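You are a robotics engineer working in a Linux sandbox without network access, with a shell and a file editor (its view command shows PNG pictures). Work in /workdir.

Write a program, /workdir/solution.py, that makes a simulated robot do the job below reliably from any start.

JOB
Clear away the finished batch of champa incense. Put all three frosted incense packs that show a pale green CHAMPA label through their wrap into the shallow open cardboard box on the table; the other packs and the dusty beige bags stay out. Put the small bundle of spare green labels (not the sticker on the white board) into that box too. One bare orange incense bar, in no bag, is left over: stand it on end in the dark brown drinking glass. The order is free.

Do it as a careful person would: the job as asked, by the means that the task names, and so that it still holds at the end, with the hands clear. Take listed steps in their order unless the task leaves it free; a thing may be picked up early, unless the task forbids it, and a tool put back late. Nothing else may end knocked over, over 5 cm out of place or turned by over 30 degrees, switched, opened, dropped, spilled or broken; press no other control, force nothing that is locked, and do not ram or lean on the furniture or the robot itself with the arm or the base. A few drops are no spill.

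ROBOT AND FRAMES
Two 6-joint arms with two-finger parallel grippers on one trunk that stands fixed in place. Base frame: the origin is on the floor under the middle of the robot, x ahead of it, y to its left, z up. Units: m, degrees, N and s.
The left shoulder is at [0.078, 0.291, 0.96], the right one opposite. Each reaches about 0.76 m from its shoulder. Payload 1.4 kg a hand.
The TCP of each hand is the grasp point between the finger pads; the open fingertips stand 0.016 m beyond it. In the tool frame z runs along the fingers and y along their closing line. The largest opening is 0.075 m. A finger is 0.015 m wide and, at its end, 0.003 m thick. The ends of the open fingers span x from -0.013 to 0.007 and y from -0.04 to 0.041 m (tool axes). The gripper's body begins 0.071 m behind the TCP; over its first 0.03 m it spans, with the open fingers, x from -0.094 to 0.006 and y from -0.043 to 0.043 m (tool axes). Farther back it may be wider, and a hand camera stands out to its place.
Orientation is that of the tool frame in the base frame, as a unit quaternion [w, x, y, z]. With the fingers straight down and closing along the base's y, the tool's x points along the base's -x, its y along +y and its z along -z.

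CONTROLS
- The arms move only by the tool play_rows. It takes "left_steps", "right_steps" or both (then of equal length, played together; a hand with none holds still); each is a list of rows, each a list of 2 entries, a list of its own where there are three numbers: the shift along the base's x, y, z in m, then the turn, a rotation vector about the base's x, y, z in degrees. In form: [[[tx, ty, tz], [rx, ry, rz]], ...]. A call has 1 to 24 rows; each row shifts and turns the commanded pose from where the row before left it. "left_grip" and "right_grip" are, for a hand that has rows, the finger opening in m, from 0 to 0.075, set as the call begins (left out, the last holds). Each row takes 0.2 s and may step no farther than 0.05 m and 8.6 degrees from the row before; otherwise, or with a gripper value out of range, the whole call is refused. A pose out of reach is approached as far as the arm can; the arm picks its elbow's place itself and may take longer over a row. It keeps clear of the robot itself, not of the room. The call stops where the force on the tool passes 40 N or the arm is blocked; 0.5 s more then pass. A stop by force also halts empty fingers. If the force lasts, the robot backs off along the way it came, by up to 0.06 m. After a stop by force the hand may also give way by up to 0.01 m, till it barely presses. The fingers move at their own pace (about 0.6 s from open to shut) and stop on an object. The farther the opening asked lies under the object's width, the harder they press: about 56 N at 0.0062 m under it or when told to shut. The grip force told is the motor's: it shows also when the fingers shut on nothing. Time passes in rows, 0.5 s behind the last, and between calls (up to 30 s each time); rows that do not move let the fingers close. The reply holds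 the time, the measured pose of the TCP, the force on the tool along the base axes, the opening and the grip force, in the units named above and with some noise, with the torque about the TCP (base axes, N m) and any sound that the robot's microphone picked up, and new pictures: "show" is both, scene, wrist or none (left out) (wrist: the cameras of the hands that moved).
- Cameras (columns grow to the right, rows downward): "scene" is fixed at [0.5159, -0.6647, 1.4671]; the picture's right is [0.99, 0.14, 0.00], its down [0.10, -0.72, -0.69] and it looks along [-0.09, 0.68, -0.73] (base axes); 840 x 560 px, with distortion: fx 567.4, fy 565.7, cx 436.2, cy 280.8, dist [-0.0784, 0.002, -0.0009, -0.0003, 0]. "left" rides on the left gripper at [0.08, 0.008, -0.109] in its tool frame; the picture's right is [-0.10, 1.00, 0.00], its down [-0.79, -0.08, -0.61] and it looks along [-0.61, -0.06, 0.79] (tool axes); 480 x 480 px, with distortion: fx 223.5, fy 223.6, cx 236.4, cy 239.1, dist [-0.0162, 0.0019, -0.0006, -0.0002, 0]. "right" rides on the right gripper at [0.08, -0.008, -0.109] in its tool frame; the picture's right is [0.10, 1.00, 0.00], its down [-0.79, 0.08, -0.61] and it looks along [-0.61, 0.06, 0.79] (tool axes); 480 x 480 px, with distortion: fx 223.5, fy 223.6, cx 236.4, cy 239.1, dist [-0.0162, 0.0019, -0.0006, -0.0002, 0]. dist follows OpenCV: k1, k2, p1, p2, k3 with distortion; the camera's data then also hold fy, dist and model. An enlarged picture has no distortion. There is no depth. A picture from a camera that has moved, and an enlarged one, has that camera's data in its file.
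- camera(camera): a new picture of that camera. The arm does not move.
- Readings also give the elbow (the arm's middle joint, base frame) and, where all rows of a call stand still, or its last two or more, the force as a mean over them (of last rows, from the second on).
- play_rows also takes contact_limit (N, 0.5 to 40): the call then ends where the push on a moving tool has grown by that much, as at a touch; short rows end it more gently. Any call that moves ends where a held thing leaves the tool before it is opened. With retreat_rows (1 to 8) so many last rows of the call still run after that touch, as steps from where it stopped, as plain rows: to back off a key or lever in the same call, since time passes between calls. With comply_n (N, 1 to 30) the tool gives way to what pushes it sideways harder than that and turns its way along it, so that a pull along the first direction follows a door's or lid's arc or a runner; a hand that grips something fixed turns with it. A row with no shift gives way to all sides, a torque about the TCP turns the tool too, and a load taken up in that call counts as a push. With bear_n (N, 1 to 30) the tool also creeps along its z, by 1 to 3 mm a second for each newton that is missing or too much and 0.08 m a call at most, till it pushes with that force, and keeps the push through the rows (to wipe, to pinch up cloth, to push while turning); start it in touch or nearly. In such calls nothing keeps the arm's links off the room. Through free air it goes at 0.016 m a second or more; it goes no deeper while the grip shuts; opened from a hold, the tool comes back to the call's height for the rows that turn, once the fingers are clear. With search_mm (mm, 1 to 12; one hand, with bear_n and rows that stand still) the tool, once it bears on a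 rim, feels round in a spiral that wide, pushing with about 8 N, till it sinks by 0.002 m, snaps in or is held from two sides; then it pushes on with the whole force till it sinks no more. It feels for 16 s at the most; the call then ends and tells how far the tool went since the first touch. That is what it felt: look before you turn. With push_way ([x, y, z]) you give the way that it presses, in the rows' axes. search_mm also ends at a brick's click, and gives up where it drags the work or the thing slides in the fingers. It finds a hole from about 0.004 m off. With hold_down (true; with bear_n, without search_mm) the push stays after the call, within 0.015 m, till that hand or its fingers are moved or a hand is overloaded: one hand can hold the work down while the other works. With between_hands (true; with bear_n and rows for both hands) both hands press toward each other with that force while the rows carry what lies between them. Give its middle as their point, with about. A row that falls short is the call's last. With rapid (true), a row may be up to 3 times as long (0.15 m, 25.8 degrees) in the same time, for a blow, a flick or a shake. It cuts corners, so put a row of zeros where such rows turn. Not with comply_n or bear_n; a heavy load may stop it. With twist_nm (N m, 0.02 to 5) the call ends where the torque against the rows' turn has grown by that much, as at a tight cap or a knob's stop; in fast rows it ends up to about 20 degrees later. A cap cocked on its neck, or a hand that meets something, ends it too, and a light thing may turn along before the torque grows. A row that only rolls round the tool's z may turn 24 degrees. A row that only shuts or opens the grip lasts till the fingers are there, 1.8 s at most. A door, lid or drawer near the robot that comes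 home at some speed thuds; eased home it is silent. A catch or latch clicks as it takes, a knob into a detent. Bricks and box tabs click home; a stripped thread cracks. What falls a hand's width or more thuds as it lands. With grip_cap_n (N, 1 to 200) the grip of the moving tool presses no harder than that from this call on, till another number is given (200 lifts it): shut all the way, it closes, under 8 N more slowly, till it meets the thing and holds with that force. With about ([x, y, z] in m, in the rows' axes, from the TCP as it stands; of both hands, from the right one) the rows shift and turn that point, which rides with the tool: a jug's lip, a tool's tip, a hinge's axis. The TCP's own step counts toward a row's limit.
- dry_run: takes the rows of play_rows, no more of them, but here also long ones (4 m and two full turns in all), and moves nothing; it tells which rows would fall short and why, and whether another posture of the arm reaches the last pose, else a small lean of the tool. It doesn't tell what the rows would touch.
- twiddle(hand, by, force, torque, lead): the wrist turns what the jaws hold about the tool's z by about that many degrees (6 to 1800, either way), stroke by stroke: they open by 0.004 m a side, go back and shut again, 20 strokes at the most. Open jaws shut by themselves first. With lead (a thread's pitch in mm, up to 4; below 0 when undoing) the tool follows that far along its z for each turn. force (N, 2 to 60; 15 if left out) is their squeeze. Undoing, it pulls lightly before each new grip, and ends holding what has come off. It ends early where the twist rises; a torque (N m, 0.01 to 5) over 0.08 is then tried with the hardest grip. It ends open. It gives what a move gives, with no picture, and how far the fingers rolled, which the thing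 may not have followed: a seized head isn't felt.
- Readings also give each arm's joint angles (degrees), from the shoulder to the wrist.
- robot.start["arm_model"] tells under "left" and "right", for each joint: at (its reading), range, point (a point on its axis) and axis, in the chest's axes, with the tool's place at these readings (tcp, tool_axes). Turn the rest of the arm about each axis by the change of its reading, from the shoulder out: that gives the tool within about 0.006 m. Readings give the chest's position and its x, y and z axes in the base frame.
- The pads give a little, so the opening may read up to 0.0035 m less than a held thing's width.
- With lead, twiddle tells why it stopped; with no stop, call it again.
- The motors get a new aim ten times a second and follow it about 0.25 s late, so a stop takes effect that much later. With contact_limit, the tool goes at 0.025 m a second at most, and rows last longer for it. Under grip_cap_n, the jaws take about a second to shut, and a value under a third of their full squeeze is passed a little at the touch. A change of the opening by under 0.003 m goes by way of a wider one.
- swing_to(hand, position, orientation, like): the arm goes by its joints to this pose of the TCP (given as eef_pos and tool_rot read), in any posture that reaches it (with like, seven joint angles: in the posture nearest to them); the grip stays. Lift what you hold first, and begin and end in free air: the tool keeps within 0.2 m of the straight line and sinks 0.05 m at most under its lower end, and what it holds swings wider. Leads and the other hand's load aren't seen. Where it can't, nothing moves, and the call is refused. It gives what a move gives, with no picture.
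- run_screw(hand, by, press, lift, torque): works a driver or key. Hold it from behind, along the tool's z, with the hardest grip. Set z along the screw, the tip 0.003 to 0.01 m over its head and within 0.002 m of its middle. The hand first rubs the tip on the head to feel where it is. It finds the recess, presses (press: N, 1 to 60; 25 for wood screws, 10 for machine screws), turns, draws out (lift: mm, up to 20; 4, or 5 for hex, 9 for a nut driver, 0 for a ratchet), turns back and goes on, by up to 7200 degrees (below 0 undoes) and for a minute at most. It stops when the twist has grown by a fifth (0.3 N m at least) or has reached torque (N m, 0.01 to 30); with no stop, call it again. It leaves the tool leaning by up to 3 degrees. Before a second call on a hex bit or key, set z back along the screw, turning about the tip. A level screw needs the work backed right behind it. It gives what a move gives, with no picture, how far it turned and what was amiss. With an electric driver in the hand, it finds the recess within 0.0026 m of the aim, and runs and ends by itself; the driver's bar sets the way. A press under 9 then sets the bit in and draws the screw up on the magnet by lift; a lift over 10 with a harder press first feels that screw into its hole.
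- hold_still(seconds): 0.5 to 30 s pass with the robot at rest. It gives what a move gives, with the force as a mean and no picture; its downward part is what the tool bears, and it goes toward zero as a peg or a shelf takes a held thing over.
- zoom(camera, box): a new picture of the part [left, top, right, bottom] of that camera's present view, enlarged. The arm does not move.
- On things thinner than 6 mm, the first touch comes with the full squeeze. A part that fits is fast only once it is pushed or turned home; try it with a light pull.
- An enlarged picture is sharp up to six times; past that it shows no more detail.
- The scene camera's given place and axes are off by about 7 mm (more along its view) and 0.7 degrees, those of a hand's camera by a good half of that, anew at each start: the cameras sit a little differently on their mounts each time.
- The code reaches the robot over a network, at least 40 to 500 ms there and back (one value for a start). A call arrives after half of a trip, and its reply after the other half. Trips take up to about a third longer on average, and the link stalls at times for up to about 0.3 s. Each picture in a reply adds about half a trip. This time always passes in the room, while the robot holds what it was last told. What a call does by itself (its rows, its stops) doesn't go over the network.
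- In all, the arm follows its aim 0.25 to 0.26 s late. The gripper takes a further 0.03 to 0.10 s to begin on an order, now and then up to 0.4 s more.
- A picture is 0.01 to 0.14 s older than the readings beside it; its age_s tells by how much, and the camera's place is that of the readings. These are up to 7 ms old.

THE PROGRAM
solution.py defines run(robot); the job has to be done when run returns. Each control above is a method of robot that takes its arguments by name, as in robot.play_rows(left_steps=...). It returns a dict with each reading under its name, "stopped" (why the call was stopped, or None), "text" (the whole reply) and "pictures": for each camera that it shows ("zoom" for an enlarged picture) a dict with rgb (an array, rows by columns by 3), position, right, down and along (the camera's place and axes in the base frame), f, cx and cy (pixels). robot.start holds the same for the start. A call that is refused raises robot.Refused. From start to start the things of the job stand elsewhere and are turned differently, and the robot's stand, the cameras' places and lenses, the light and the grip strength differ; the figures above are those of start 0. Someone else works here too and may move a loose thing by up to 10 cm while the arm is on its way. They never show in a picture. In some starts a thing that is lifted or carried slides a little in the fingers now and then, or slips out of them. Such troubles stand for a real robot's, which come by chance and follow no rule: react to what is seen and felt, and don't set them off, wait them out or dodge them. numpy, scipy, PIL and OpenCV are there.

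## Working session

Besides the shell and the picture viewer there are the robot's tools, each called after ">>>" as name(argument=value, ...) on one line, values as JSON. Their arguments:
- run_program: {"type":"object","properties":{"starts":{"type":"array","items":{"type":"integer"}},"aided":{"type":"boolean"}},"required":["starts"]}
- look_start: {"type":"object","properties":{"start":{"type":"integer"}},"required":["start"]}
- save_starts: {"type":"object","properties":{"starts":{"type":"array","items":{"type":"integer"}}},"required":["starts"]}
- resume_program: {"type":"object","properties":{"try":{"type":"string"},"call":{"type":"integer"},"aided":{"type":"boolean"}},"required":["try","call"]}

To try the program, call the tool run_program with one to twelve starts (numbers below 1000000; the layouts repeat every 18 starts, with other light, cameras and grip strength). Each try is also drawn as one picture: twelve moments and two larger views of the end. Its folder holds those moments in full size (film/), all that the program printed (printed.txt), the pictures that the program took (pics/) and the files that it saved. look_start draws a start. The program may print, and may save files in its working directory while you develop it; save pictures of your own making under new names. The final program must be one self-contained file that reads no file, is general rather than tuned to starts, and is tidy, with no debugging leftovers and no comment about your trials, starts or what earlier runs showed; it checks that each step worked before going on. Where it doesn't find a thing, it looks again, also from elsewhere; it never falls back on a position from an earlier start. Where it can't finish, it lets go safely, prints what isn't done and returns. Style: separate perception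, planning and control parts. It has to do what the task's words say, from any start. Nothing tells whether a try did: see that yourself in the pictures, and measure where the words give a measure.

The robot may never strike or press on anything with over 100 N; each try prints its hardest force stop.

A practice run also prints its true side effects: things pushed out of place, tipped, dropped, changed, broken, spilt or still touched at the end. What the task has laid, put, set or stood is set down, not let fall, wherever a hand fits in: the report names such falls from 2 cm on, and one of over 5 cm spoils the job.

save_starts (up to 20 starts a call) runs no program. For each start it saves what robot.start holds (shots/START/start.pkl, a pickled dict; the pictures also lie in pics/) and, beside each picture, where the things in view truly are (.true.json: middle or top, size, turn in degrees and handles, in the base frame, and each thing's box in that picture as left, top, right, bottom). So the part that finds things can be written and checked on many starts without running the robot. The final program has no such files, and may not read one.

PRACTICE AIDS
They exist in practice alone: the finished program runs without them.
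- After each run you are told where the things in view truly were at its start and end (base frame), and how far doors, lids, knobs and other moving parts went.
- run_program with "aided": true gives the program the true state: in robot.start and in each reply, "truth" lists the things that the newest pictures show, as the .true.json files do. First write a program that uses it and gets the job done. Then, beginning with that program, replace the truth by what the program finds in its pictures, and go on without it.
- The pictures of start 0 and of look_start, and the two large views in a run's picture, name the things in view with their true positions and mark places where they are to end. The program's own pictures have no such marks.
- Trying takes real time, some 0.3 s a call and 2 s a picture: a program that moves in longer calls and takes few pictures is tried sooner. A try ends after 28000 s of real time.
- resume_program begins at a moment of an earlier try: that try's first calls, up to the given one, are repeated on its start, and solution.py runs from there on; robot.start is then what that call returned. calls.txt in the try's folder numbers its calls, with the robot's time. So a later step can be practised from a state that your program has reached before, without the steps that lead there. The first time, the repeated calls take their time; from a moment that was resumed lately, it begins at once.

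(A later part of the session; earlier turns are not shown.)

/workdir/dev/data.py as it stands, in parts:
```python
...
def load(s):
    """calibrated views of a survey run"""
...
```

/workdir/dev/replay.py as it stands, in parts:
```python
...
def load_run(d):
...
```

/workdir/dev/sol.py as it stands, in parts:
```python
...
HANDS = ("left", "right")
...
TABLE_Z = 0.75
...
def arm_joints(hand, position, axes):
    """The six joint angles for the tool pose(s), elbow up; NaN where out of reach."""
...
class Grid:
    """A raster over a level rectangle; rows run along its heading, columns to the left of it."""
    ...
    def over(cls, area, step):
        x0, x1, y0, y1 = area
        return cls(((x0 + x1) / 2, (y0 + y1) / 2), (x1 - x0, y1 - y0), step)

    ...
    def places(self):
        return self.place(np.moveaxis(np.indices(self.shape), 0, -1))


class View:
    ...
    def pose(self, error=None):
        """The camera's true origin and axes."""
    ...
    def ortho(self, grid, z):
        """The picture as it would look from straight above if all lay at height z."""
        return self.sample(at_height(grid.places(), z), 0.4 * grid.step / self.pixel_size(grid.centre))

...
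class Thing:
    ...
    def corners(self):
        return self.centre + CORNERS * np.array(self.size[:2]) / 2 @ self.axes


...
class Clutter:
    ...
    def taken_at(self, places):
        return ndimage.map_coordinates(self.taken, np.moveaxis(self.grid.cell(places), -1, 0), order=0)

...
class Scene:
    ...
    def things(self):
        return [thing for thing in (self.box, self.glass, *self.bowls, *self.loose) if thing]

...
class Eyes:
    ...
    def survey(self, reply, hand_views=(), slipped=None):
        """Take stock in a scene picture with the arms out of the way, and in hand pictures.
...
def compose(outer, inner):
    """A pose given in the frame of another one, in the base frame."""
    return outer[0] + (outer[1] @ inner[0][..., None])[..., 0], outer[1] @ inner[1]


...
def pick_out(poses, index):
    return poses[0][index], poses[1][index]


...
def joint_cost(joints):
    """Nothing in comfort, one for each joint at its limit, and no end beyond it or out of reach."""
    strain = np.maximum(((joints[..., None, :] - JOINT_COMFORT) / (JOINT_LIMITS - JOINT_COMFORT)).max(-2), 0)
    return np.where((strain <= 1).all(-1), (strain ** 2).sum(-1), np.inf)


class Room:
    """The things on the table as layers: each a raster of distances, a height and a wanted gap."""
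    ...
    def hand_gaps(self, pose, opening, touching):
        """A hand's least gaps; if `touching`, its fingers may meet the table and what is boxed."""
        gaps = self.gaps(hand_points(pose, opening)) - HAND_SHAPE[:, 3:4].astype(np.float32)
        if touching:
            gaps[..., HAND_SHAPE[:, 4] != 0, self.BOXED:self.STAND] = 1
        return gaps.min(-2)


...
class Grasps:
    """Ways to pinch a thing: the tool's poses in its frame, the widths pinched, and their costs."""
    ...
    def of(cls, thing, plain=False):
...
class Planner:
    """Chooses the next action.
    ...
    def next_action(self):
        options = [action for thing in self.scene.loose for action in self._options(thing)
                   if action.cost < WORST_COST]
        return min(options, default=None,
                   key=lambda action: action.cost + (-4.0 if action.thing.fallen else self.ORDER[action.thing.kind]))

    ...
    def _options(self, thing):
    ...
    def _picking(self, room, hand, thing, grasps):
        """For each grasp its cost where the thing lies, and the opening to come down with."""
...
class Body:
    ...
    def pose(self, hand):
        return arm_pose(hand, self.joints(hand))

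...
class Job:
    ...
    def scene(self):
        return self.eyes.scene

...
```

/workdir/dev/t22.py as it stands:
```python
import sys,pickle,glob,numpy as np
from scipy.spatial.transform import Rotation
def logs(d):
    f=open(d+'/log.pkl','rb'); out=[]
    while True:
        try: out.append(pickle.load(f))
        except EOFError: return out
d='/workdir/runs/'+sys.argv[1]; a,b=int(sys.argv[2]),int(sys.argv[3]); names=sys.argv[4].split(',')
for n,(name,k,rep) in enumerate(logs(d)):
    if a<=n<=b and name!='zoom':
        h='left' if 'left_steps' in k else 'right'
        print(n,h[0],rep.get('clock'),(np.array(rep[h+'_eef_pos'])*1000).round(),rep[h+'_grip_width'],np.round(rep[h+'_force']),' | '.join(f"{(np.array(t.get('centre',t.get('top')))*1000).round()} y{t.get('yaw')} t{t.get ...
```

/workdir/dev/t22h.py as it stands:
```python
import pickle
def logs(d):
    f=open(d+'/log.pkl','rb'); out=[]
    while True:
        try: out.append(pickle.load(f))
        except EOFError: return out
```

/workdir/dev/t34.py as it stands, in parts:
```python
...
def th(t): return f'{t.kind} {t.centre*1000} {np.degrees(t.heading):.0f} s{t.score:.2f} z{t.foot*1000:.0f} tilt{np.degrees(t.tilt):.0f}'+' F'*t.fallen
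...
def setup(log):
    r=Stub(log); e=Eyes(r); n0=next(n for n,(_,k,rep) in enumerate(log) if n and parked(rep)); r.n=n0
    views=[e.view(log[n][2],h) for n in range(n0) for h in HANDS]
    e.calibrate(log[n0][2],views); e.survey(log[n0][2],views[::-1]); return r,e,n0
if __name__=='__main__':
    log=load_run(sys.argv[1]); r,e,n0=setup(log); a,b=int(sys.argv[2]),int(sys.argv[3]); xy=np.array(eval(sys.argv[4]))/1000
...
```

```bash
cd /workdir/dev; python t35.py 013_start81 013_start84 013_start82| cut -c1-170; grep -B3 -A3 INJECT ../runs/013_start81/trace.txt | grep '#' | cut -c1-120; python t22.py 013_start85 26 34 '0.034, ' | cut -c1-250;  python t22.py 013_start85 62 68 '0.036, ' | cut -c1-250
```

```text
===== 013_start81
3  put pack [344. 74.] 5 s0.93 right pitch 3 at [342. 74. 766.] open 72 to [ 461. -298. 770.] cost 0.2
21  shift bar [424. 19.] 0 s0.86 left pitch 3 at [421. 19. 766.] open 46 to [356. 22. 766.] cost 3.0
33  put bar [356. 22.] 43 s0.87 left pitch -9 at [305. -25. 767.] open 46 to [598. -58. 908.] cost 1.8
   42 INJECT call 1 row 15 of 21
   44 !!!! it has slipped from the fingers
   46 find_fallen scene bar [643.  76.] 65 s0.60 z761 tilt -6
      true {'bar': ([641, 76, 767], 8, 94)}
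46  push pack [429. 191.] -5 s0.76 left pitch 10 at [535. 181. 766.] open 8 to [421. 192. 766.] cost 2.6
      true {'P3': ([323, 203, 757], -6, 0)}
54  shift pack [440. 150.] -6 s0.90 left pitch 3 at [437. 150. 766.] open 69 to [325. 64. 766.] cost 1.4
70  put pack [308. 60.] 84 s0.92 right pitch -3 at [308. 58. 766.] open 72 to [ 461. -237. 770.] cost 0.2
   83 INJECT call 2 row 1 of 2
   85 !!!! it has slipped from the fingers
   87 find_fallen scene pack [ 462. -245.] -1 s0.44 z754 tilt 0
      true {'P2': ([458, -231, 762], 1, 0)}
87  put pack [ 462. -245.] -1 s0.44 z754 tilt 0 F right pitch 15 at [ 433. -244. 770.] open 50 to [ 420. -236. 770.] cost 4.2
      true {'P1': ([458, -289, 761], 0, 0), 'P2': ([445, -228, 762], 1, 0)}
99  shift pack [331. 202.] -5 s0.72 left pitch -3 at [329. 202. 766.] open 75 to [368. 94. 766.] cost 2.7
111  put pack [362. 89.] -71 s0.77 right pitch 15 at [364. 85. 766.] open 75 to [ 458. -267. 784.] cost 1.5
   118 !!!! it is not where it was seen
      true {'P3': ([306, 143, 757], -71, 0)}
120  put pack [309. 139.] -71 s0.77 right pitch 15 at [310. 135. 766.] open 75 to [ 458. -267. 784.] cost 1.6
      true {'P3': ([455, -261, 776], 0, 4)}
137  shift bundle [590. 148.] -75 s0.86 left pitch 39 at [583. 145. 765.] open 73 to [297. -84. 765.] cost 3.6
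149  put bundle [293. -91.] 7 s0.85 right pitch -0 at [294. -93. 766.] open 75 to [ 463. -314. 784.] cost 1.1
   163 lookout [450. 100.] left [416. 109. 960.]
165  shift bar [630. 65.] 62 s0.77 left pitch 45 at [654. 117. 763.] open 30 to [401. -25. 763.] cost 11.6
181  put bar [374. -16.] -48 s0.78 right pitch -9 at [328. 36. 767.] open 46 to [598. -58. 908.] cost 1.8
===== 013_start84
3  put bar [394. 22.] -24 s0.88 right pitch -15 at [330. 51. 767.] open 46 to [659. -56. 909.] cost 1.9
21  push pack [482. 148.] -5 s0.79 left pitch 25 at [593. 137. 766.] open 8 to [452. 151. 766.] cost 2.2
30  shift pack [478. 112.] -5 s0.87 left pitch 3 at [475. 112. 766.] open 72 to [406. 33. 766.] cost 1.4
46  put pack [405. 30.] 1 s0.94 right pitch 9 at [401. 30. 766.] open 72 to [ 441. -138. 770.] cost 0.2
62  shift pack [363. 160.] -5 s0.92 left pitch 9 at [359. 160. 766.] open 69 to [406. 33. 766.] cost 1.5
75  put pack [412. 30.] 1 s0.94 right pitch 9 at [408. 30. 766.] open 69 to [ 443. -201. 770.] cost 0.2
92  shift pack [470. 188.] -5 s0.74 left pitch 3 at [468. 189. 766.] open 75 to [406. 33. 766.] cost 2.3
104  put pack [414. 31.] 1 s0.84 right pitch 9 at [411. 30. 766.] open 75 to [ 442. -170. 784.] cost 1.1
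   116 INJECT call 1 row 4 of 7
   118 !!!! it has slipped from the fingers
   120 find_fallen scene None
   120 find_fallen scene pack [ 502. -106.] 16 s0.34 z797 tilt 18
      true {'P3': ([447, -128, 774], 5, 0)}
120  put pack [ 502. -106.] 16 s0.34 z797 tilt 18 F right pitch 33 at [ 471. -114. 804.] open 59 to [ 403. -171. 784.] cost 3.6
   130 !!!! the fingers have not closed on it
132  put pack [ 502. -106.] 16 s0.34 z797 tilt 18 F right pitch 33 at [ 471. -114. 804.] open 59 to [ 403. -172. 784.] cost 4.6
   138 !!!! the fingers have not closed on it
140  put pack [ 502. -106.] 16 s0.34 z797 tilt 18 F right pitch 27 at [ 494. -108. 812.] open 53 to [ 429. -173. 784.] cost 5.4
   146 !!!! the fingers have not closed on it
148  put pack [ 502. -106.] 16 s0.34 z797 tilt 18 F right pitch 15 at [ 465. -116. 802.] open 59 to [ 396. -172. 784.] cost 6.1
   154 !!!! the fingers have not closed on it
156  put pack [ 502. -106.] 16 s0.34 z797 tilt 18 F right pitch 45 at [ 503. -106. 814.] open 53 to [ 465. -172. 784.] cost 6.8
   162 !!!! the fingers have not closed on it
===== 013_start82
3  put bar [297. 72.] 27 s0.86 left pitch -9 at [359. 104. 767.] open 46 to [554. -52. 908.] cost 1.8
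   15 INJECT call 1 row 16 of 18
   17 !!!! it has slipped from the fingers
   19 find_fallen scene bar [421.  41.] 146 s0.39
      true {'bar': ([563, -40, 838], 68, 103)}
19  push pack [384. 201.] -6 s0.76 left pitch -0 at [491. 189. 766.] open 8 to [358. 204. 766.] cost 2.2
      true {'P2': ([281, 213, 758], -6, 0)}
27  put pack [378. 163.] -6 s0.87 left pitch 9 at [375. 163. 766.] open 72 to [323. -95. 770.] cost 0.2
42  shift pack [372. 243.] -7 s0.67 left pitch 3 at [382. 242. 766.] open 65 to [315. 78. 766.] cost 1.6
58  put pack [309. 81.] 16 s0.73 right pitch 3 at [307. 80. 766.] open 75 to [ 336. -155. 770.] cost 0.2
   68 !!!! it has slipped from the fingers
   70 find_fallen scene pack [314.  73.] 26 s0.69
      true {'P3': ([312, 76, 757], 25, 0)}
70  put pack [314. 73.] 26 s0.69 F right pitch 9 at [311. 72. 766.] open 75 to [ 335. -156. 770.] cost 1.0
      true {'P3': ([335, -156, 761], 9, 0)}
82  put pack [266. 216.] -5 s0.79 left pitch -15 at [255. 217. 767.] open 69 to [ 340. -105. 785.] cost 1.8
   89 INJECT call 1 row 11 of 22
   91 !!!! it has slipped from the fingers
   93 find_fallen scene pack [306. 100.] 47 s0.50
      true {'P2': ([372, 81, 802], 11, 82)}
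93  put pack [306. 100.] 47 s0.50 F right pitch 15 at [326. 122. 766.] open 69 to [ 361. -119. 784.] cost 2.3
   95 !!!! it is not where it was seen
   97 find_fallen scene pack [376.  97.] 71 s0.40
      true {'P2': ([388, 91, 767], 70, 89)}
97  put pack [376. 97.] 71 s0.40 F right pitch 9 at [371. 83. 766.] open 69 to [ 317. -128. 784.] cost 1.4
      true {'P2': ([327, -125, 771], -37, 90), 'P3': ([335, -156, 761], 10, 0)}
113  put bundle [598. 198.] -19 s0.91 left pitch 24 at [600. 199. 766.] open 71 to [266. -93. 784.] cost 3.2
   #40 left rows 1 wall 1/600 t 140.2 p [304. -20. 766.] F [-2.  0.  7.] w 0.0134  
   #41 left rows 4 wall 10/610 t 141.8 p [303. -19. 841.] F [ 0.  0. -1.] w 0.0134  
   #42 left rows 15 wall 35/645 t 146.2 p [ 539.  -74. 1059.] F [-8.  8. -3.] w 0.0134  
#### INJECT call 1 row 15 of 21
   #43 left rows 2 wall 12/657 t 147.5 p [ 566.  -68. 1083.] F [-7.  7. -2.] w 0.0257  
   #44 left rows 1 wall 2/659 t 148.7 p [ 567.  -69. 1083.] F [-5.  5. -1.] w 0.0  
   #83 right rows 1 wall 6/1207 t 269.9 p [ 459. -230.  865.] F [2. 1. 0.] w 0.0338  
#### INJECT call 2 row 1 of 2
   #84 right rows 1 wall 3/1209 t 271.4 p [ 458. -231.  865.] F [-1.  0.  0.] w 0.0458  
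   #85 right rows 1 wall 1/1211 t 272.8 p [ 458. -232.  864.] F [1. 1. 0.] w 0.0  
26 r 90.3 [313. 165. 847.] 0.0338 [ 2.  4. -2.] [371.  32. 755.] y-90.0 t0 | [597. -93. 754.] y38.0 tNone | [428. 111. 757.] y-94.0 t0 | [ 413. -128.  754.] y4.0 tNone | [313. 168. 831.] y-98.0 t1 | [555.  46. 755.] y-72.0 t0 | [422. 195. 757.] y-98.
27 r 93.3 [409. -14. 891.] 0.0338 [7. 6. 1.] [371.  32. 755.] y-90.0 t0 | [597. -93. 754.] y38.0 tNone | [428. 111. 757.] y-94.0 t0 | [ 413. -128.  754.] y4.0 tNone | [410. -10. 879.] y-155.0 t5 | [555.  46. 755.] y-72.0 t0 | [422. 195. 757.] y-98.0 
28 r 94.5 [436. -88. 880.] 0.046 [8. 8. 0.] [371.  32. 755.] y-90.0 t0 | [597. -93. 754.] y38.0 tNone | [428. 111. 757.] y-94.0 t0 | [ 413. -128.  754.] y4.0 tNone | [413. -41. 806.] y-161.0 t30 | [555.  46. 755.] y-72.0 t0 | [422. 195. 757.] y-98.0 
29 r 95.6 [435. -89. 880.] 0.0 [ 2.  1. -1.] [371.  32. 755.] y-90.0 t0 | [597. -93. 754.] y38.0 tNone | [428. 111. 757.] y-94.0 t0 | [ 413. -128.  754.] y4.0 tNone | [411. -50. 803.] y-160.0 t28 | [555.  46. 755.] y-72.0 t0 | [422. 195. 757.] y-98.0
30 r 96.8 [435. -89. 897.] 0.0 [-2. -2. -1.] [371.  32. 755.] y-90.0 t0 | [597. -93. 754.] y38.0 tNone | [428. 111. 757.] y-94.0 t0 | [ 413. -128.  754.] y4.0 tNone | [409. -55. 802.] y-159.0 t27 | [555.  46. 755.] y-72.0 t0 | [422. 195. 757.] y-98.0
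31 r 101.1 [ 240. -436. 1008.] 0.0 [ 2. -1.  2.] [371.  32. 755.] y-90.0 t0 | [597. -93. 754.] y38.0 tNone | [428. 111. 757.] y-94.0 t0 | [ 413. -128.  754.] y4.0 tNone | [403. -67. 799.] y-158.0 t25 | [555.  46. 755.] y-72.0 t0 | [422. 195. 757.] y-
34 r 118.1 [403. -79. 916.] 0.0695 [-4. -2. -1.] [371.  32. 755.] y-90.0 t0 | [597. -93. 754.] y38.0 tNone | [428. 111. 757.] y-94.0 t0 | [ 413. -128.  754.] y4.0 tNone | [398. -78. 796.] y-157.0 t23 | [555.  46. 755.] y-72.0 t0 | [422. 195. 757.] y-
62 l 203.4 [437. -84. 855.] 0.0357 [ 4. -5.  0.] [371.  32. 755.] y-90.0 t0 | [597. -93. 754.] y38.0 tNone | [ 440. -112.  838.] y-175.0 t2 | [ 414. -128.  754.] y4.0 tNone | [ 380. -133.  762.] y3.0 t0 | [555.  46. 755.] y-72.0 t0 | [422. 195. 757.]
63 l 204.6 [438. -85. 857.] 0.0477 [-3.  2. -1.] [371.  32. 755.] y-90.0 t0 | [597. -93. 754.] y38.0 tNone | [ 440. -112.  761.] y-175.0 t0 | [ 414. -128.  754.] y4.0 tNone | [ 380. -133.  762.] y3.0 t0 | [555.  46. 755.] y-72.0 t0 | [422. 195. 757.]
64 l 206.2 [438. -85. 858.] 0.0 [-4.  3. -1.] [371.  32. 755.] y-90.0 t0 | [597. -93. 754.] y38.0 tNone | [ 440. -112.  761.] y-175.0 t0 | [ 414. -128.  754.] y4.0 tNone | [ 380. -133.  762.] y3.0 t0 | [555.  46. 755.] y-72.0 t0 | [422. 195. 757.] y-
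65 l 207.4 [438. -85. 875.] 0.0 [-3.  1. -1.] [371.  32. 755.] y-90.0 t0 | [597. -93. 754.] y38.0 tNone | [ 440. -112.  761.] y-175.0 t0 | [ 414. -128.  754.] y4.0 tNone | [ 380. -133.  762.] y3.0 t0 | [555.  46. 755.] y-72.0 t0 | [422. 195. 757.] y-
66 l 211.9 [244. 434. 998.] 0.0 [2. 2. 2.] [371.  32. 755.] y-90.0 t0 | [597. -93. 754.] y38.0 tNone | [ 440. -112.  761.] y-175.0 t0 | [ 414. -128.  754.] y4.0 tNone | [ 380. -133.  762.] y3.0 t0 | [555.  46. 755.] y-72.0 t0 | [422. 195. 757.] y-98.
67 r 223.0 [ 445. -117.  874.] 0.0623 [-4. -1.  0.] [371.  32. 755.] y-90.0 t0 | [597. -93. 754.] y38.0 tNone | [ 440. -112.  761.] y-175.0 t0 | [ 414. -128.  754.] y4.0 tNone | [ 380. -133.  762.] y3.0 t0 | [555.  46. 755.] y-72.0 t0 | [422. 195. 75
68 r 225.8 [ 449. -115.  806.] 0.0623 [0. 0. 2.] [371.  32. 755.] y-90.0 t0 | [597. -93. 754.] y38.0 tNone | [ 440. -112.  761.] y-175.0 t0 | [ 414. -128.  754.] y4.0 tNone | [ 380. -133.  762.] y3.0 t0 | [555.  46. 755.] y-72.0 t0 | [422. 195. 757.]
```

```bash
cd /workdir/runs; for d in *_start36 *_start54 *_start72 *_start76 013_start82 013_start89; do echo == $d; grep -B3 '!!!!.*\(slip\|left\)' $d/trace.txt | grep '#[0-9]\|!!!' | cut -c1-170 | head -12; done
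```

```text
== 008_start36
== 010_start54
   #101 left rows 1 wall 1/1387 t 281.9 p [488. 142. 768.] F [ 0. -0.  1.] w 0.0334  
   #102 left rows 3 wall 9/1396 t 283.3 p [488. 144. 846.] F [ 5. -3. -1.] w 0.0  
note !!!! pack: it has slipped from the fingers
   #103 left rows 2 wall 2/1398 t 284.4 p [488. 144. 846.] F [ 1. -1.  0.] w 0.0 stopped in row 1 (left hand): the held thing left the tool; the commanded pose is now the
note !!!! pack: stopped in row 1 (left hand): the held thing left the tool
== 012_start72
   #87 right rows 1 wall 2/1356 t 254.8 p [396.  64. 773.] F [-0. -2.  4.] w 0.0337  
   #88 right rows 4 wall 9/1365 t 256.4 p [394.  60. 842.] F [-0. -0. -3.] w 0.0337  
   #89 right rows 12 wall 22/1387 t 259.3 p [396. -72. 918.] F [-3. -2. -1.] w 0.0 stopped in row 8 (right hand): the held thing left the tool; the commanded pose is now 
note !!!! stopped in row 8 (right hand): the held thing left the tool
== 012_start76
   #39 left rows 1 wall 2/647 t 134.8 p [382. 166. 766.] F [-2.  0.  1.] w 0.0357  
   #40 left rows 3 wall 9/656 t 136.4 p [382. 166. 843.] F [-0. -1. -2.] w 0.0357  
   #41 left rows 14 wall 33/690 t 140.0 p [324. -63. 873.] F [ 4. -5. -1.] w 0.0 stopped in row 12 (left hand): the held thing left the tool; the commanded pose is now th
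note !!!! stopped in row 12 (left hand): the held thing left the tool
== 013_start82
   #16 left rows 2 wall 2/227 t 55.8 p [ 556.  -51. 1083.] F [-4.  1. -1.] w 0.0255  
   #17 left rows 1 wall 2/229 t 56.7 p [ 556.  -52. 1083.] F [-4.  2. -0.] w 0.0004  
note !!!! it has slipped from the fingers
   #67 right rows 1 wall 1/846 t 183.6 p [305.  92. 772.] F [ 1. -0.  1.] w 0.0411  
   #68 right rows 3 wall 7/854 t 185.6 p [304.  89. 845.] F [ 0. -1.  1.] w 0.0 stopped in row 3 (right hand): the held thing left the tool; the commanded pose is now the
note !!!! it has slipped from the fingers
   #90 left rows 2 wall 10/1209 t 243.8 p [370.  39. 879.] F [-4.  7. -0.] w 0.0455  
   #91 left rows 1 wall 1/1210 t 245.1 p [370.  39. 880.] F [-4.  4. -1.] w 0.0  
note !!!! it has slipped from the fingers
== 013_start89
   #15 right rows 2 wall 10/249 t 52.9 p [ 611. -123. 1104.] F [0. 1. 3.] w 0.0257  
   #16 right rows 1 wall 2/251 t 53.8 p [ 610. -124. 1101.] F [-4. -2.  1.] w 0.0  
note !!!! it has slipped from the fingers
   #58 right rows 1 wall 3/846 t 172.3 p [ 355. -211.  874.] F [2. 1. 0.] w 0.0476  
   #59 right rows 1 wall 1/847 t 173.4 p [ 355. -211.  874.] F [2. 0. 0.] w 0.0002  
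note !!!! it has slipped from the fingers
   #66 right rows 1 wall 2/937 t 198.7 p [ 377. -218.  769.] F [ 0. -0.  5.] w 0.0355  
   #67 right rows 4 wall 10/946 t 200.7 p [ 374. -219.  879.] F [ 1.  0. -0.] w 0.0 stopped in row 4 (right hand): the held thing left the tool; the commanded pose is now
note !!!! it has slipped from the fingers
```

```bash
cd /workdir/dev; grep -n 'stopped' ../runs/013_start86/trace.txt | grep -v 'as much as was asked' | cut -c1-220; grep -n 'next_action\|^survey' ../runs/013_start86/trace.txt | sed -n '3,4p;15,24p' | cut -c1-260; cat > v2.py <<'E'
from sol import *
import sol
from replay import *
from t34 import setup,th
ims=[]
for run,b in (('013_start86',19),('013_start89',18)):
    log=load_run(run); r,e,n0=setup(log)
    t=[t for t in e.scene.loose if t.kind=='bar'][0]; e.scene.loose.remove(t); e.scene.dropped['bar']=t
    r.n=b; e.survey(log[b][2],slipped=t); print([th(t) for t in e.scene.things()])
    t=[t for t in e.scene.loose if t.kind=='bar'][0]
    P=Planner(e.scene,e.errors,[]); room=Room(e.scene,t); G=Grasps.of(t)
    for h in HANDS:
        c,o=P._picking(room,h,t,G); k=c.argmin(); pose=compose(t.frame,pick_out(G.poses,k))
        print(h,c[k].round(1),o[k],pose[0]*1000,'pitch',np.degrees(np.arcsin(-pose[1][2,0])).round(),'gaps',room.hand_gaps(pose,o[k],True)*1000,'joint',joint_cost(arm_joints(h,*pose)-e.errors[h]))
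    print([ (a.kind,a.hand,round(a.cost,1)) for a in P._options(t)])
    g=Grid.over((0.4,0.86,-0.25,0.25),0.001); rgb,_=e.overview.ortho(g,TABLE_Z+0.005); rgb[e.scene.clutter.taken_at(g.places())]*=[1,1,0.5]
    ims.append(rgb[::-1,::-1,::-1].astype(np.uint8))
cv2.imwrite('/workdir/pics/v.png',np.hstack(ims))
E
python v2.py
```

```text
134:   #86 left rows 1 wall 1/1291 t 277.1 p [308.  70. 771.] F [ 1. -0.  0.] w 0.0592 stopped in row 1 (left hand): the force on the tool passed its limit at 40 N (the readings 
28:survey box [ 438. -138.] -90 s0.68 | glass [612. -13.] 0 s0.80 | bowl [ 388. -425.] 0 s0.90 | bowl [606. 288.] 0 s0.74 | pack [435. 200.] -6 s0.74 | pack [428. 163.] -6 s0.72 | pack [422. 240.] -6 s0.59 | bar [616.  38.] 22 s0.85 F | bundle [517.  39.] -8 s
29:next_action ==== push pack [435. 200.] -6 s0.74 left pitch 10 at [540. 188. 766.] open 8 to [387. 205. 766.] cost 2.1
164:survey box [ 439. -139.] -90 s0.75 | glass [612. -13.] 0 s0.80 | bowl [ 388. -425.] 0 s0.90 | bowl [606. 288.] 0 s0.74 | bar [616.  38.] 22 s0.85 F
165:next_action None
171:survey box [ 439. -139.] -90 s0.75 | glass [612. -13.] 0 s0.79 | bowl [ 388. -425.] 0 s0.90 | bowl [606. 288.] 0 s0.74 | pack [422. 246.] -8 s0.76 | bar [617.  38.] 22 s0.86
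172:next_action ==== put pack [422. 246.] -8 s0.76 left pitch 33 at [404. 249. 766.] open 75 to [ 439. -106.  795.] cost 2.2
193:survey box [ 439. -139.] -90 s0.75 | glass [612. -13.] 0 s0.80 | bowl [ 388. -425.] 0 s0.90 | bowl [606. 288.] 0 s0.74 | bar [617.  38.] 22 s0.86 | pack [422. 245.] 173 s0.59 F
194:next_action ==== put pack [422. 245.] 173 s0.59 F left pitch 27 at [393. 249. 766.] open 75 to [425. -99. 795.] cost 2.9
218:survey box [ 439. -139.] -90 s0.78 | glass [612. -13.] 0 s0.80 | bowl [ 388. -425.] 0 s0.90 | bowl [606. 288.] 0 s0.74 | bar [617.  38.] 22 s0.86
219:next_action None
225:survey box [ 439. -139.] -90 s0.77 | glass [612. -13.] 0 s0.80 | bowl [ 388. -425.] 0 s0.90 | bowl [606. 288.] 0 s0.74 | bar [617.  38.] 22 s0.86
226:next_action None
['box [ 439. -138.] -90 s0.68 z750 tilt0', 'glass [612. -13.] 0 s0.80 z750 tilt0', 'bowl [ 388. -425.] 0 s0.90 z750 tilt0', 'bowl [606. 288.] 0 s0.74 z750 tilt0', 'pack [435. 200.] -6 s0.74 z750 tilt0', 'pack [428. 163.] -6 s0.72 z750 tilt0', 'pack [422. 240.] -6 s0.59 z750 tilt0', 'bar [616.  38.] 22 s0.84 z750 tilt0 F', 'bundle [518.  39.] -8 s0.88 z750 tilt0']
left 22.0 0.03 [668.  62. 764.] pitch 39.0 gaps [  8. -11. 119.  32.  -4. 394. 943.  22. 350.] joint 0.19657617312590758
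right 32.1 0.024 [550.  11. 765.] pitch 39.0 gaps [ -0.  55. 200.  -1.  -8. 328. 945.  28. 244.] joint 0.0
[]
['box [ 390. -251.] -9 s0.58 z750 tilt0', 'glass [ 620. -127.] 0 s0.73 z750 tilt0', 'bowl [ 378. -475.] 0 s0.90 z750 tilt0', 'bowl [599. 234.] 0 s0.64 z750 tilt0', 'pack [421. 109.] -6 s0.80 z750 tilt0', 'pack [425. 146.] -6 s0.76 z750 tilt0', 'pack [415. 186.] -6 s0.74 z750 tilt0', 'bundle [555.  61.] -23 s0.51 z750 tilt0', 'bar [686. -93.] 176 s0.66 z759 tilt-6 F']
left 31.5 0.024 [615. -85. 765.] pitch 45.0 gaps [ 60.  45. 174.  65. -14. 377. 942.   8. 302.] joint 0.46340279529844103
right 31.5 0.024 [615. -85. 765.] pitch 45.0 gaps [ 60.  45. 174.  65. -14. 377. 942.   8. 302.] joint 0.32354227677457187
[]
```

View /workdir/pics/v.png

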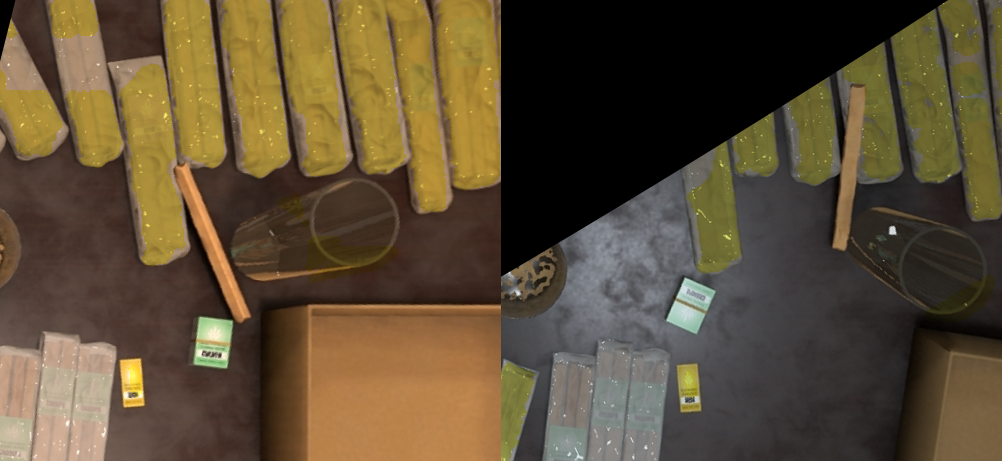

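```bash
cd /workdir/dev; sed -n '118,164p' ../runs/013_start86/trace.txt | grep -v '^find_holders' | cut -c1-210; grep -l 'passed its limit' ../runs/01*/trace.txt
```

```text
   #76 left rows 3 wall 10/1132 t 253.8 p [523.  37. 799.] F [-2.  2.  1.] w 0.0698  
confirm bundle [516.  38.] 7 s0.88 | wrist: bundle [516.  38.] 7 s0.54 like 0.87 -1.00
   #77 left rows 3 wall 8/1140 t 255.8 p [519.  38. 779.] F [ 7. -1. -2.] w 0.0698  
   #78 left rows 3 wall 3/1142 t 257.0 p [518.  39. 778.] F [ 6. -1. -2.] w 0.0698  SHORT
touch_down height 12.6 off [ 2.  3. 13.]
   #79 left rows 1 wall 3/1146 t 258.8 p [517.  39. 778.] F [ 2. -1. -0.] w 0.0475  
   #80 left rows 3 wall 10/1156 t 260.4 p [518.  39. 860.] F [ 1.  0. -1.] w 0.0475  
   #81 left rows 12 wall 32/1189 t 264.1 p [315.  74. 840.] F [ 3. -1. -1.] w 0.0474  
locate n 59 shift [ 3.  1. -0.] own [-0.4, -0.1, 0.0, -0.6, 0.1, -0.1]
   #82 left rows 2 wall 7/1198 t 266.7 p [314.  74. 837.] F [2. 0. 1.] w 0.0474  
   #83 left rows 9 wall 45/1243 t 271.1 p [308.  73. 775.] F [ 1.  1. -0.] w 0.0474 stopped in row 8 (left hand): the force on the tool changed by as much as was asked; the c 
   #84 left rows 4 wall 22/1265 t 273.4 p [309.  72. 776.] F [ 0. -1.  0.] w 0.0474 stopped in row 4 (left hand): the force on the tool changed by as much as was asked; the c 
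   #85 left rows 4 wall 25/1290 t 276.0 p [310.  71. 771.] F [-1.  4. 19.] w 0.047  
touch_down height 5.5 off [ 0. -4.  5.]
   #86 left rows 1 wall 1/1291 t 277.1 p [308.  70. 771.] F [ 1. -0.  0.] w 0.0592 stopped in row 1 (left hand): the force on the tool passed its limit at 40 N (the readings 
   #87 left rows 3 wall 9/1300 t 278.6 p [309.  71. 845.] F [-2.  1. -2.] w 0.0592  
   #88 left rows 12 wall 38/1339 t 282.3 p [248. 440. 996.] F [3. 1. 1.] w 0.0592  
survey box [ 439. -139.] -90 s0.71 | glass [612. -13.] 0 s0.80 | bowl [ 388. -425.] 0 s0.90 | bowl [606. 288.] 0 s0.74 | bar [616.  38.] 22 s0.85 F | bundle [302.  67.] -56 s0.84
next_action ==== put bundle [302.  67.] -56 s0.84 right pitch -0 at [303.  65. 766.] open 66 to [408. -77. 784.] cost 1.1
   #91 right rows 18 wall 60/1409 t 294.5 p [304.  66. 845.] F [-2. -4.  0.] w 0.0658  
locate n 39 shift [ 3. -1. -0.] own [-0.4, 0.2, -0.3, 0.1, -0.2, -0.5]
   #92 right rows 4 wall 11/1421 t 297.5 p [305.  70. 808.] F [ 0. -0.  1.] w 0.0658  
confirm bundle [301.  68.] -56 s0.84 | wrist: bundle [301.  68.] -56 s0.75 like 0.90 -1.00
   #93 right rows 2 wall 8/1429 t 299.3 p [304.  71. 802.] F [ 1. -1.  1.] w 0.0658  
   #94 right rows 5 wall 11/1440 t 300.8 p [299.  69. 794.] F [ 5.  7. -2.] w 0.0658 stopped in row 2 (right hand): the force on the tool changed by as much as was asked; the  
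   #95 right rows 4 wall 27/1467 t 303.4 p [297.  73. 768.] F [-0. -2.  6.] w 0.0658  
touch_down height -3.5 off [-4.  2. -3.]
   #96 right rows 1 wall 2/1469 t 304.9 p [296.  73. 768.] F [-1. -2.  6.] w 0.0329  
   #97 right rows 4 wall 12/1481 t 306.6 p [295.  70. 845.] F [-0.  0. -2.] w 0.0329  
   #98 right rows 13 wall 42/1523 t 310.7 p [338.  10. 904.] F [8. 8. 1.] w 0.0329  
   #99 right rows 12 wall 32/1555 t 314.0 p [406. -72. 888.] F [ 3.  2. -0.] w 0.0329  
locate n 171 shift [-2.  3.  2.] own [0.5, -0.6, 0.5, -0.5, -0.2, 0.5]
   #100 right rows 2 wall 7/1563 t 316.9 p [410. -76. 882.] F [1. 1. 1.] w 0.0329  
   #101 right rows 12 wall 64/1628 t 322.6 p [410. -77. 785.] F [ 2. -0.  1.] w 0.0329 stopped in row 11 (right hand): the force on the tool changed by as much as was asked; the 
touch_down height -3.5 off [-2.  0. -3.]
   #102 right rows 1 wall 2/1629 t 323.9 p [410. -77. 784.] F [-1. -1.  0.] w 0.0448  
   #103 right rows 4 wall 12/1641 t 325.6 p [407. -80. 889.] F [ 2.  1. -2.] w 0.0448  
   #104 right rows 12 wall 30/1672 t 329.3 p [ 244. -444. 1006.] F [ 2. -0.  2.] w 0.0448  
covers_box_floor 0.6732456140350878
survey box [ 439. -139.] -90 s0.75 | glass [612. -13.] 0 s0.80 | bowl [ 388. -425.] 0 s0.90 | bowl [606. 288.] 0 s0.74 | bar [616.  38.] 22 s0.85 F
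../runs/013_start86/trace.txt
```

```bash
cd /workdir/dev; grep -c SHORT ../runs/01[23]*/trace.txt | grep -v ':0'; python - <<'E'
from t22h import logs
import glob
for d in sorted(glob.glob('/workdir/runs/01[23]_*')):
    for n,(name,k,rep) in enumerate(logs(d)):
        for key in rep:
            if 'out of reach' in key:
                h=key.split()[0]; print(d[-11:],n,key[:150],'|',str(rep[key])[:200],rep[h+'_joint angles'])
L=logs('/workdir/runs/013_start86'); print([ (j['range']) for j in L[0][2]['arm_model']['left']['joints']] if 'joints' in L[0][2]['arm_model']['left'] else L[0][2]['arm_model']['left'])
print(L[86][2]['stopped'])
E
```

```text
../runs/013_start86/trace.txt:1
013_start86 78 left hand out of reach, approached as far as the arm can | row 1 (row 1: joint 6 at its end (1 is at the shoulder); short by 0.009 m and 2.0 degrees) [19.5, 56.5, 0.0, 74.8, 39.4, 70.2, 117.4]
{'at': [29.75, 13.66, 0.0, 82.02, 84.09, 89.52, 29.53], 'range': [[-148.0, 173.0], [-88.0, 118.0], [0.0, 0.0], [2.0, 175.0], [-88.0, 88.0], [2.0, 178.0], [-118.0, 118.0]], 'point': [[0.06, 0.3, -0.0409], [0.0774, 0.2901, 0.0], [0.0774, 0.2901, 0.0], [0.1315, 0.2591, 0.2565], [0.3483, 0.1352, 0.292], [0.3829, 0.1155, 0.2182], [0.3486, 0.1348, 0.1827]], 'axis': [[0.0, 0.0, -1.0], [0.4961, 0.8682, 0.0], [0.0, 0.0, 0.0], [0.4961, 0.8682, 0.0], [0.4961, 0.8682, 0.0], [0.8682, -0.4961, 0.0041], [0.0006, 0.0094, 1.0]], 'slides': [False, False, False, False, False, False, False], 'tcp': [0.3045, 0.1337, 0.0518], 'tool_axes': [[-1.0, 0.0038, 0.0006], [0.0038, 1.0, -0.0094], [-0.0006, -0.0094, -1.0]]}
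stopped in row 1 (left hand): the force on the tool passed its limit at 40 N (the readings are from after the stop); the commanded pose is now the measured one
```

```bash
cd /workdir/dev; cat ed.py; cat > t36.py <<'E'
"""ideal plans on recorded first surveys; scenes cached"""
import sys,os,pickle,glob,time
from sol import *
from replay import *
from t34 import setup,th
def scene_of(run):
    fn=f'/tmp/sc_{run}.pkl'
    if not os.path.exists(fn):
        r,e,n0=setup(load_run(run)); s=e.scene; s.loose=[replace(t,view=None) for t in s.loose]; pickle.dump((s,e.errors),open(fn,'wb'))
    return pickle.load(open(fn,'rb'))
def plan(run):
    s,err=scene_of(run); out=[]; tot=0
    for _ in range(14):
        a=Planner(s,err,[]).next_action()
        if a is None: break
        s.loose.remove(a.thing); p,R=a.goal; t=replace(a.thing,centre=p[:2],heading=np.arctan2(R[1,0],R[0,0]),foot=p[2])
        if a.kind!='put': s.loose.append(t)
        elif t.kind=='bar': s.bar_stands=True
        else: s.boxed.append(t)
        out.append(f'{a.kind}-{t.kind[:2]}{a.hand[0].upper()} {a.cost:.1f}'+(f'@{(t.corners()[:,0].min()-s.edge)*1000:.0f}' if a.kind!='put' else ''))
    return f'{run[-2:]} L{int(run[9:])%18:2d} e{s.edge:.2f} left{len(s.loose)} '+' '.join(out)
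if __name__=='__main__':
    from multiprocessing import Pool
    runs={}
    for d in sorted(glob.glob('/workdir/runs/01[0-3]_*')): runs[int(d.split('start')[1])%18]=os.path.basename(d)
    for line in Pool(2).imap(plan,[runs[k] for k in sorted(runs)]): print(line,flush=True)
E
time python t36.py | tee /tmp/plans_old.txt
```

```text
def sub(f,a,b,c=1):
    f='/workdir/src/'+f; s=open(f).read(); assert a in s,(f,a); open(f,'w').write(s.replace(a,b,c))
def cut(f,a,b,new=''):
    f='/workdir/src/'+f; s=open(f).read(); i=s.index(a); j=s.index(b,i) if b else len(s); open(f,'w').write(s[:i]+new+s[j:])
G,V,T,S,P,C,J='10_geometry.py 20_views.py 30_things.py 35_survey.py 40_planning.py 50_control.py 60_job.py'.split()
90 L 0 e0.29 left0 put-paR 0.2 shift-baL 3.0@48 put-baR 1.8 push-paL 2.6@-32 shift-paL 1.4@24 put-paR 0.2 shift-paL 2.3@23 put-paR 1.1 put-buL 5.5
91 L 1 e0.25 left0 put-baR 2.8 push-paL 2.1@-58 put-paR 1.1 shift-paL 1.4@26 put-paR 0.2 shift-paL 2.3@20 put-paR 1.1 put-buL 2.0
74 L 2 e0.25 left0 put-baL 1.9 put-paR 0.4 push-paL 2.5@-29 shift-paL 1.4@26 put-paR 0.3 shift-paL 2.3@21 put-paR 1.1 put-buL 3.4
57 L 3 e0.30 left0 shift-baL 3.1@11 put-baR 1.8 push-paL 2.2@-47 shift-paL 1.4@45 put-paR 0.2 shift-paL 1.4@46 put-paR 0.2 shift-paL 2.4@44 put-paR 1.1 put-buL 3.9
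76 L 4 e0.20 left0 put-baL 2.3 push-paL 2.2@-42 put-paL 0.5 shift-paL 1.5@15 put-paR 0.2 put-paL 1.7 put-buL 2.6
77 L 5 e0.29 left0 shift-baR 3.2@29 put-baL 1.8 push-paL 2.2@-51 put-paL 1.1 put-paR 1.2 put-paL 2.0 put-buL 8.3
60 L 6 e0.26 left0 shift-baL 3.0@17 put-baL 1.8 push-paL 2.1@-43 put-paR 0.6 put-paR 1.4 shift-paL 2.4@68 put-paR 1.1 put-buL 2.6
79 L 7 e0.25 left0 put-baR 2.2 push-paL 2.0@-47 put-paR 0.8 put-paR 1.1 put-paL 2.4 put-buL 6.5
80 L 8 e0.29 left0 put-baL 2.0 push-paL 2.2@-64 put-paL 1.0 put-paL 1.4 shift-paL 2.3@10 put-paR 1.1 put-buL 5.7
81 L 9 e0.25 left0 put-paR 0.2 shift-baL 3.0@36 put-baL 1.8 push-paL 2.5@-32 shift-paL 1.4@44 put-paR 0.2 shift-paL 2.3@41 put-paR 1.1 shift-buL 3.6@19 put-buR 1.1
82 L10 e0.20 left0 put-baL 1.8 push-paL 2.2@-41 put-paL 0.2 put-paL 1.4 put-paL 1.6 put-buL 3.2
83 L11 e0.25 left0 put-baR 1.9 push-paL 2.1@-63 put-paL 0.7 shift-paL 1.4@27 put-paR 0.2 put-paL 1.8 put-buL 6.0
84 L12 e0.30 left0 put-baR 1.9 push-paL 2.2@-51 shift-paL 1.4@3 put-paR 0.2 shift-paL 1.4@18 put-paR 0.2 shift-paL 2.4@18 put-paR 1.1 put-buL 1.9
85 L13 e0.25 left0 push-paL 2.1@-58 put-paL 0.8 put-paR 0.9 put-paL 1.6 put-baR 5.0 put-buL 2.4
86 L14 e0.25 left0 put-baL 2.2 push-paL 2.1@-62 put-paL 1.0 shift-paL 1.5@9 put-paR 0.2 shift-paL 2.4@6 put-paR 1.1 shift-buL 4.6@33 put-buR 1.1
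87 L15 e0.29 left0 shift-baL 3.1@12 put-baR 1.8 push-paL 2.2@-68 put-paR 0.9 shift-paL 1.4@46 put-paR 0.2 shift-paL 2.4@37 put-paR 1.1 put-buL 3.4
88 L16 e0.25 left0 shift-baR 3.5@276 put-baR 1.8 push-paL 1.6@-62 put-paL 0.8 put-paL 1.0 shift-paL 2.4@11 put-paR 1.2 put-buL 2.0
89 L17 e0.24 left0 put-baR 1.9 push-paL 2.1@-46 put-paR 0.8 put-paR 1.2 shift-paL 2.4@42 put-paR 1.1 put-buL 1.8
real	8m34.765s
user	16m21.279s
sys	0m5.449s
```

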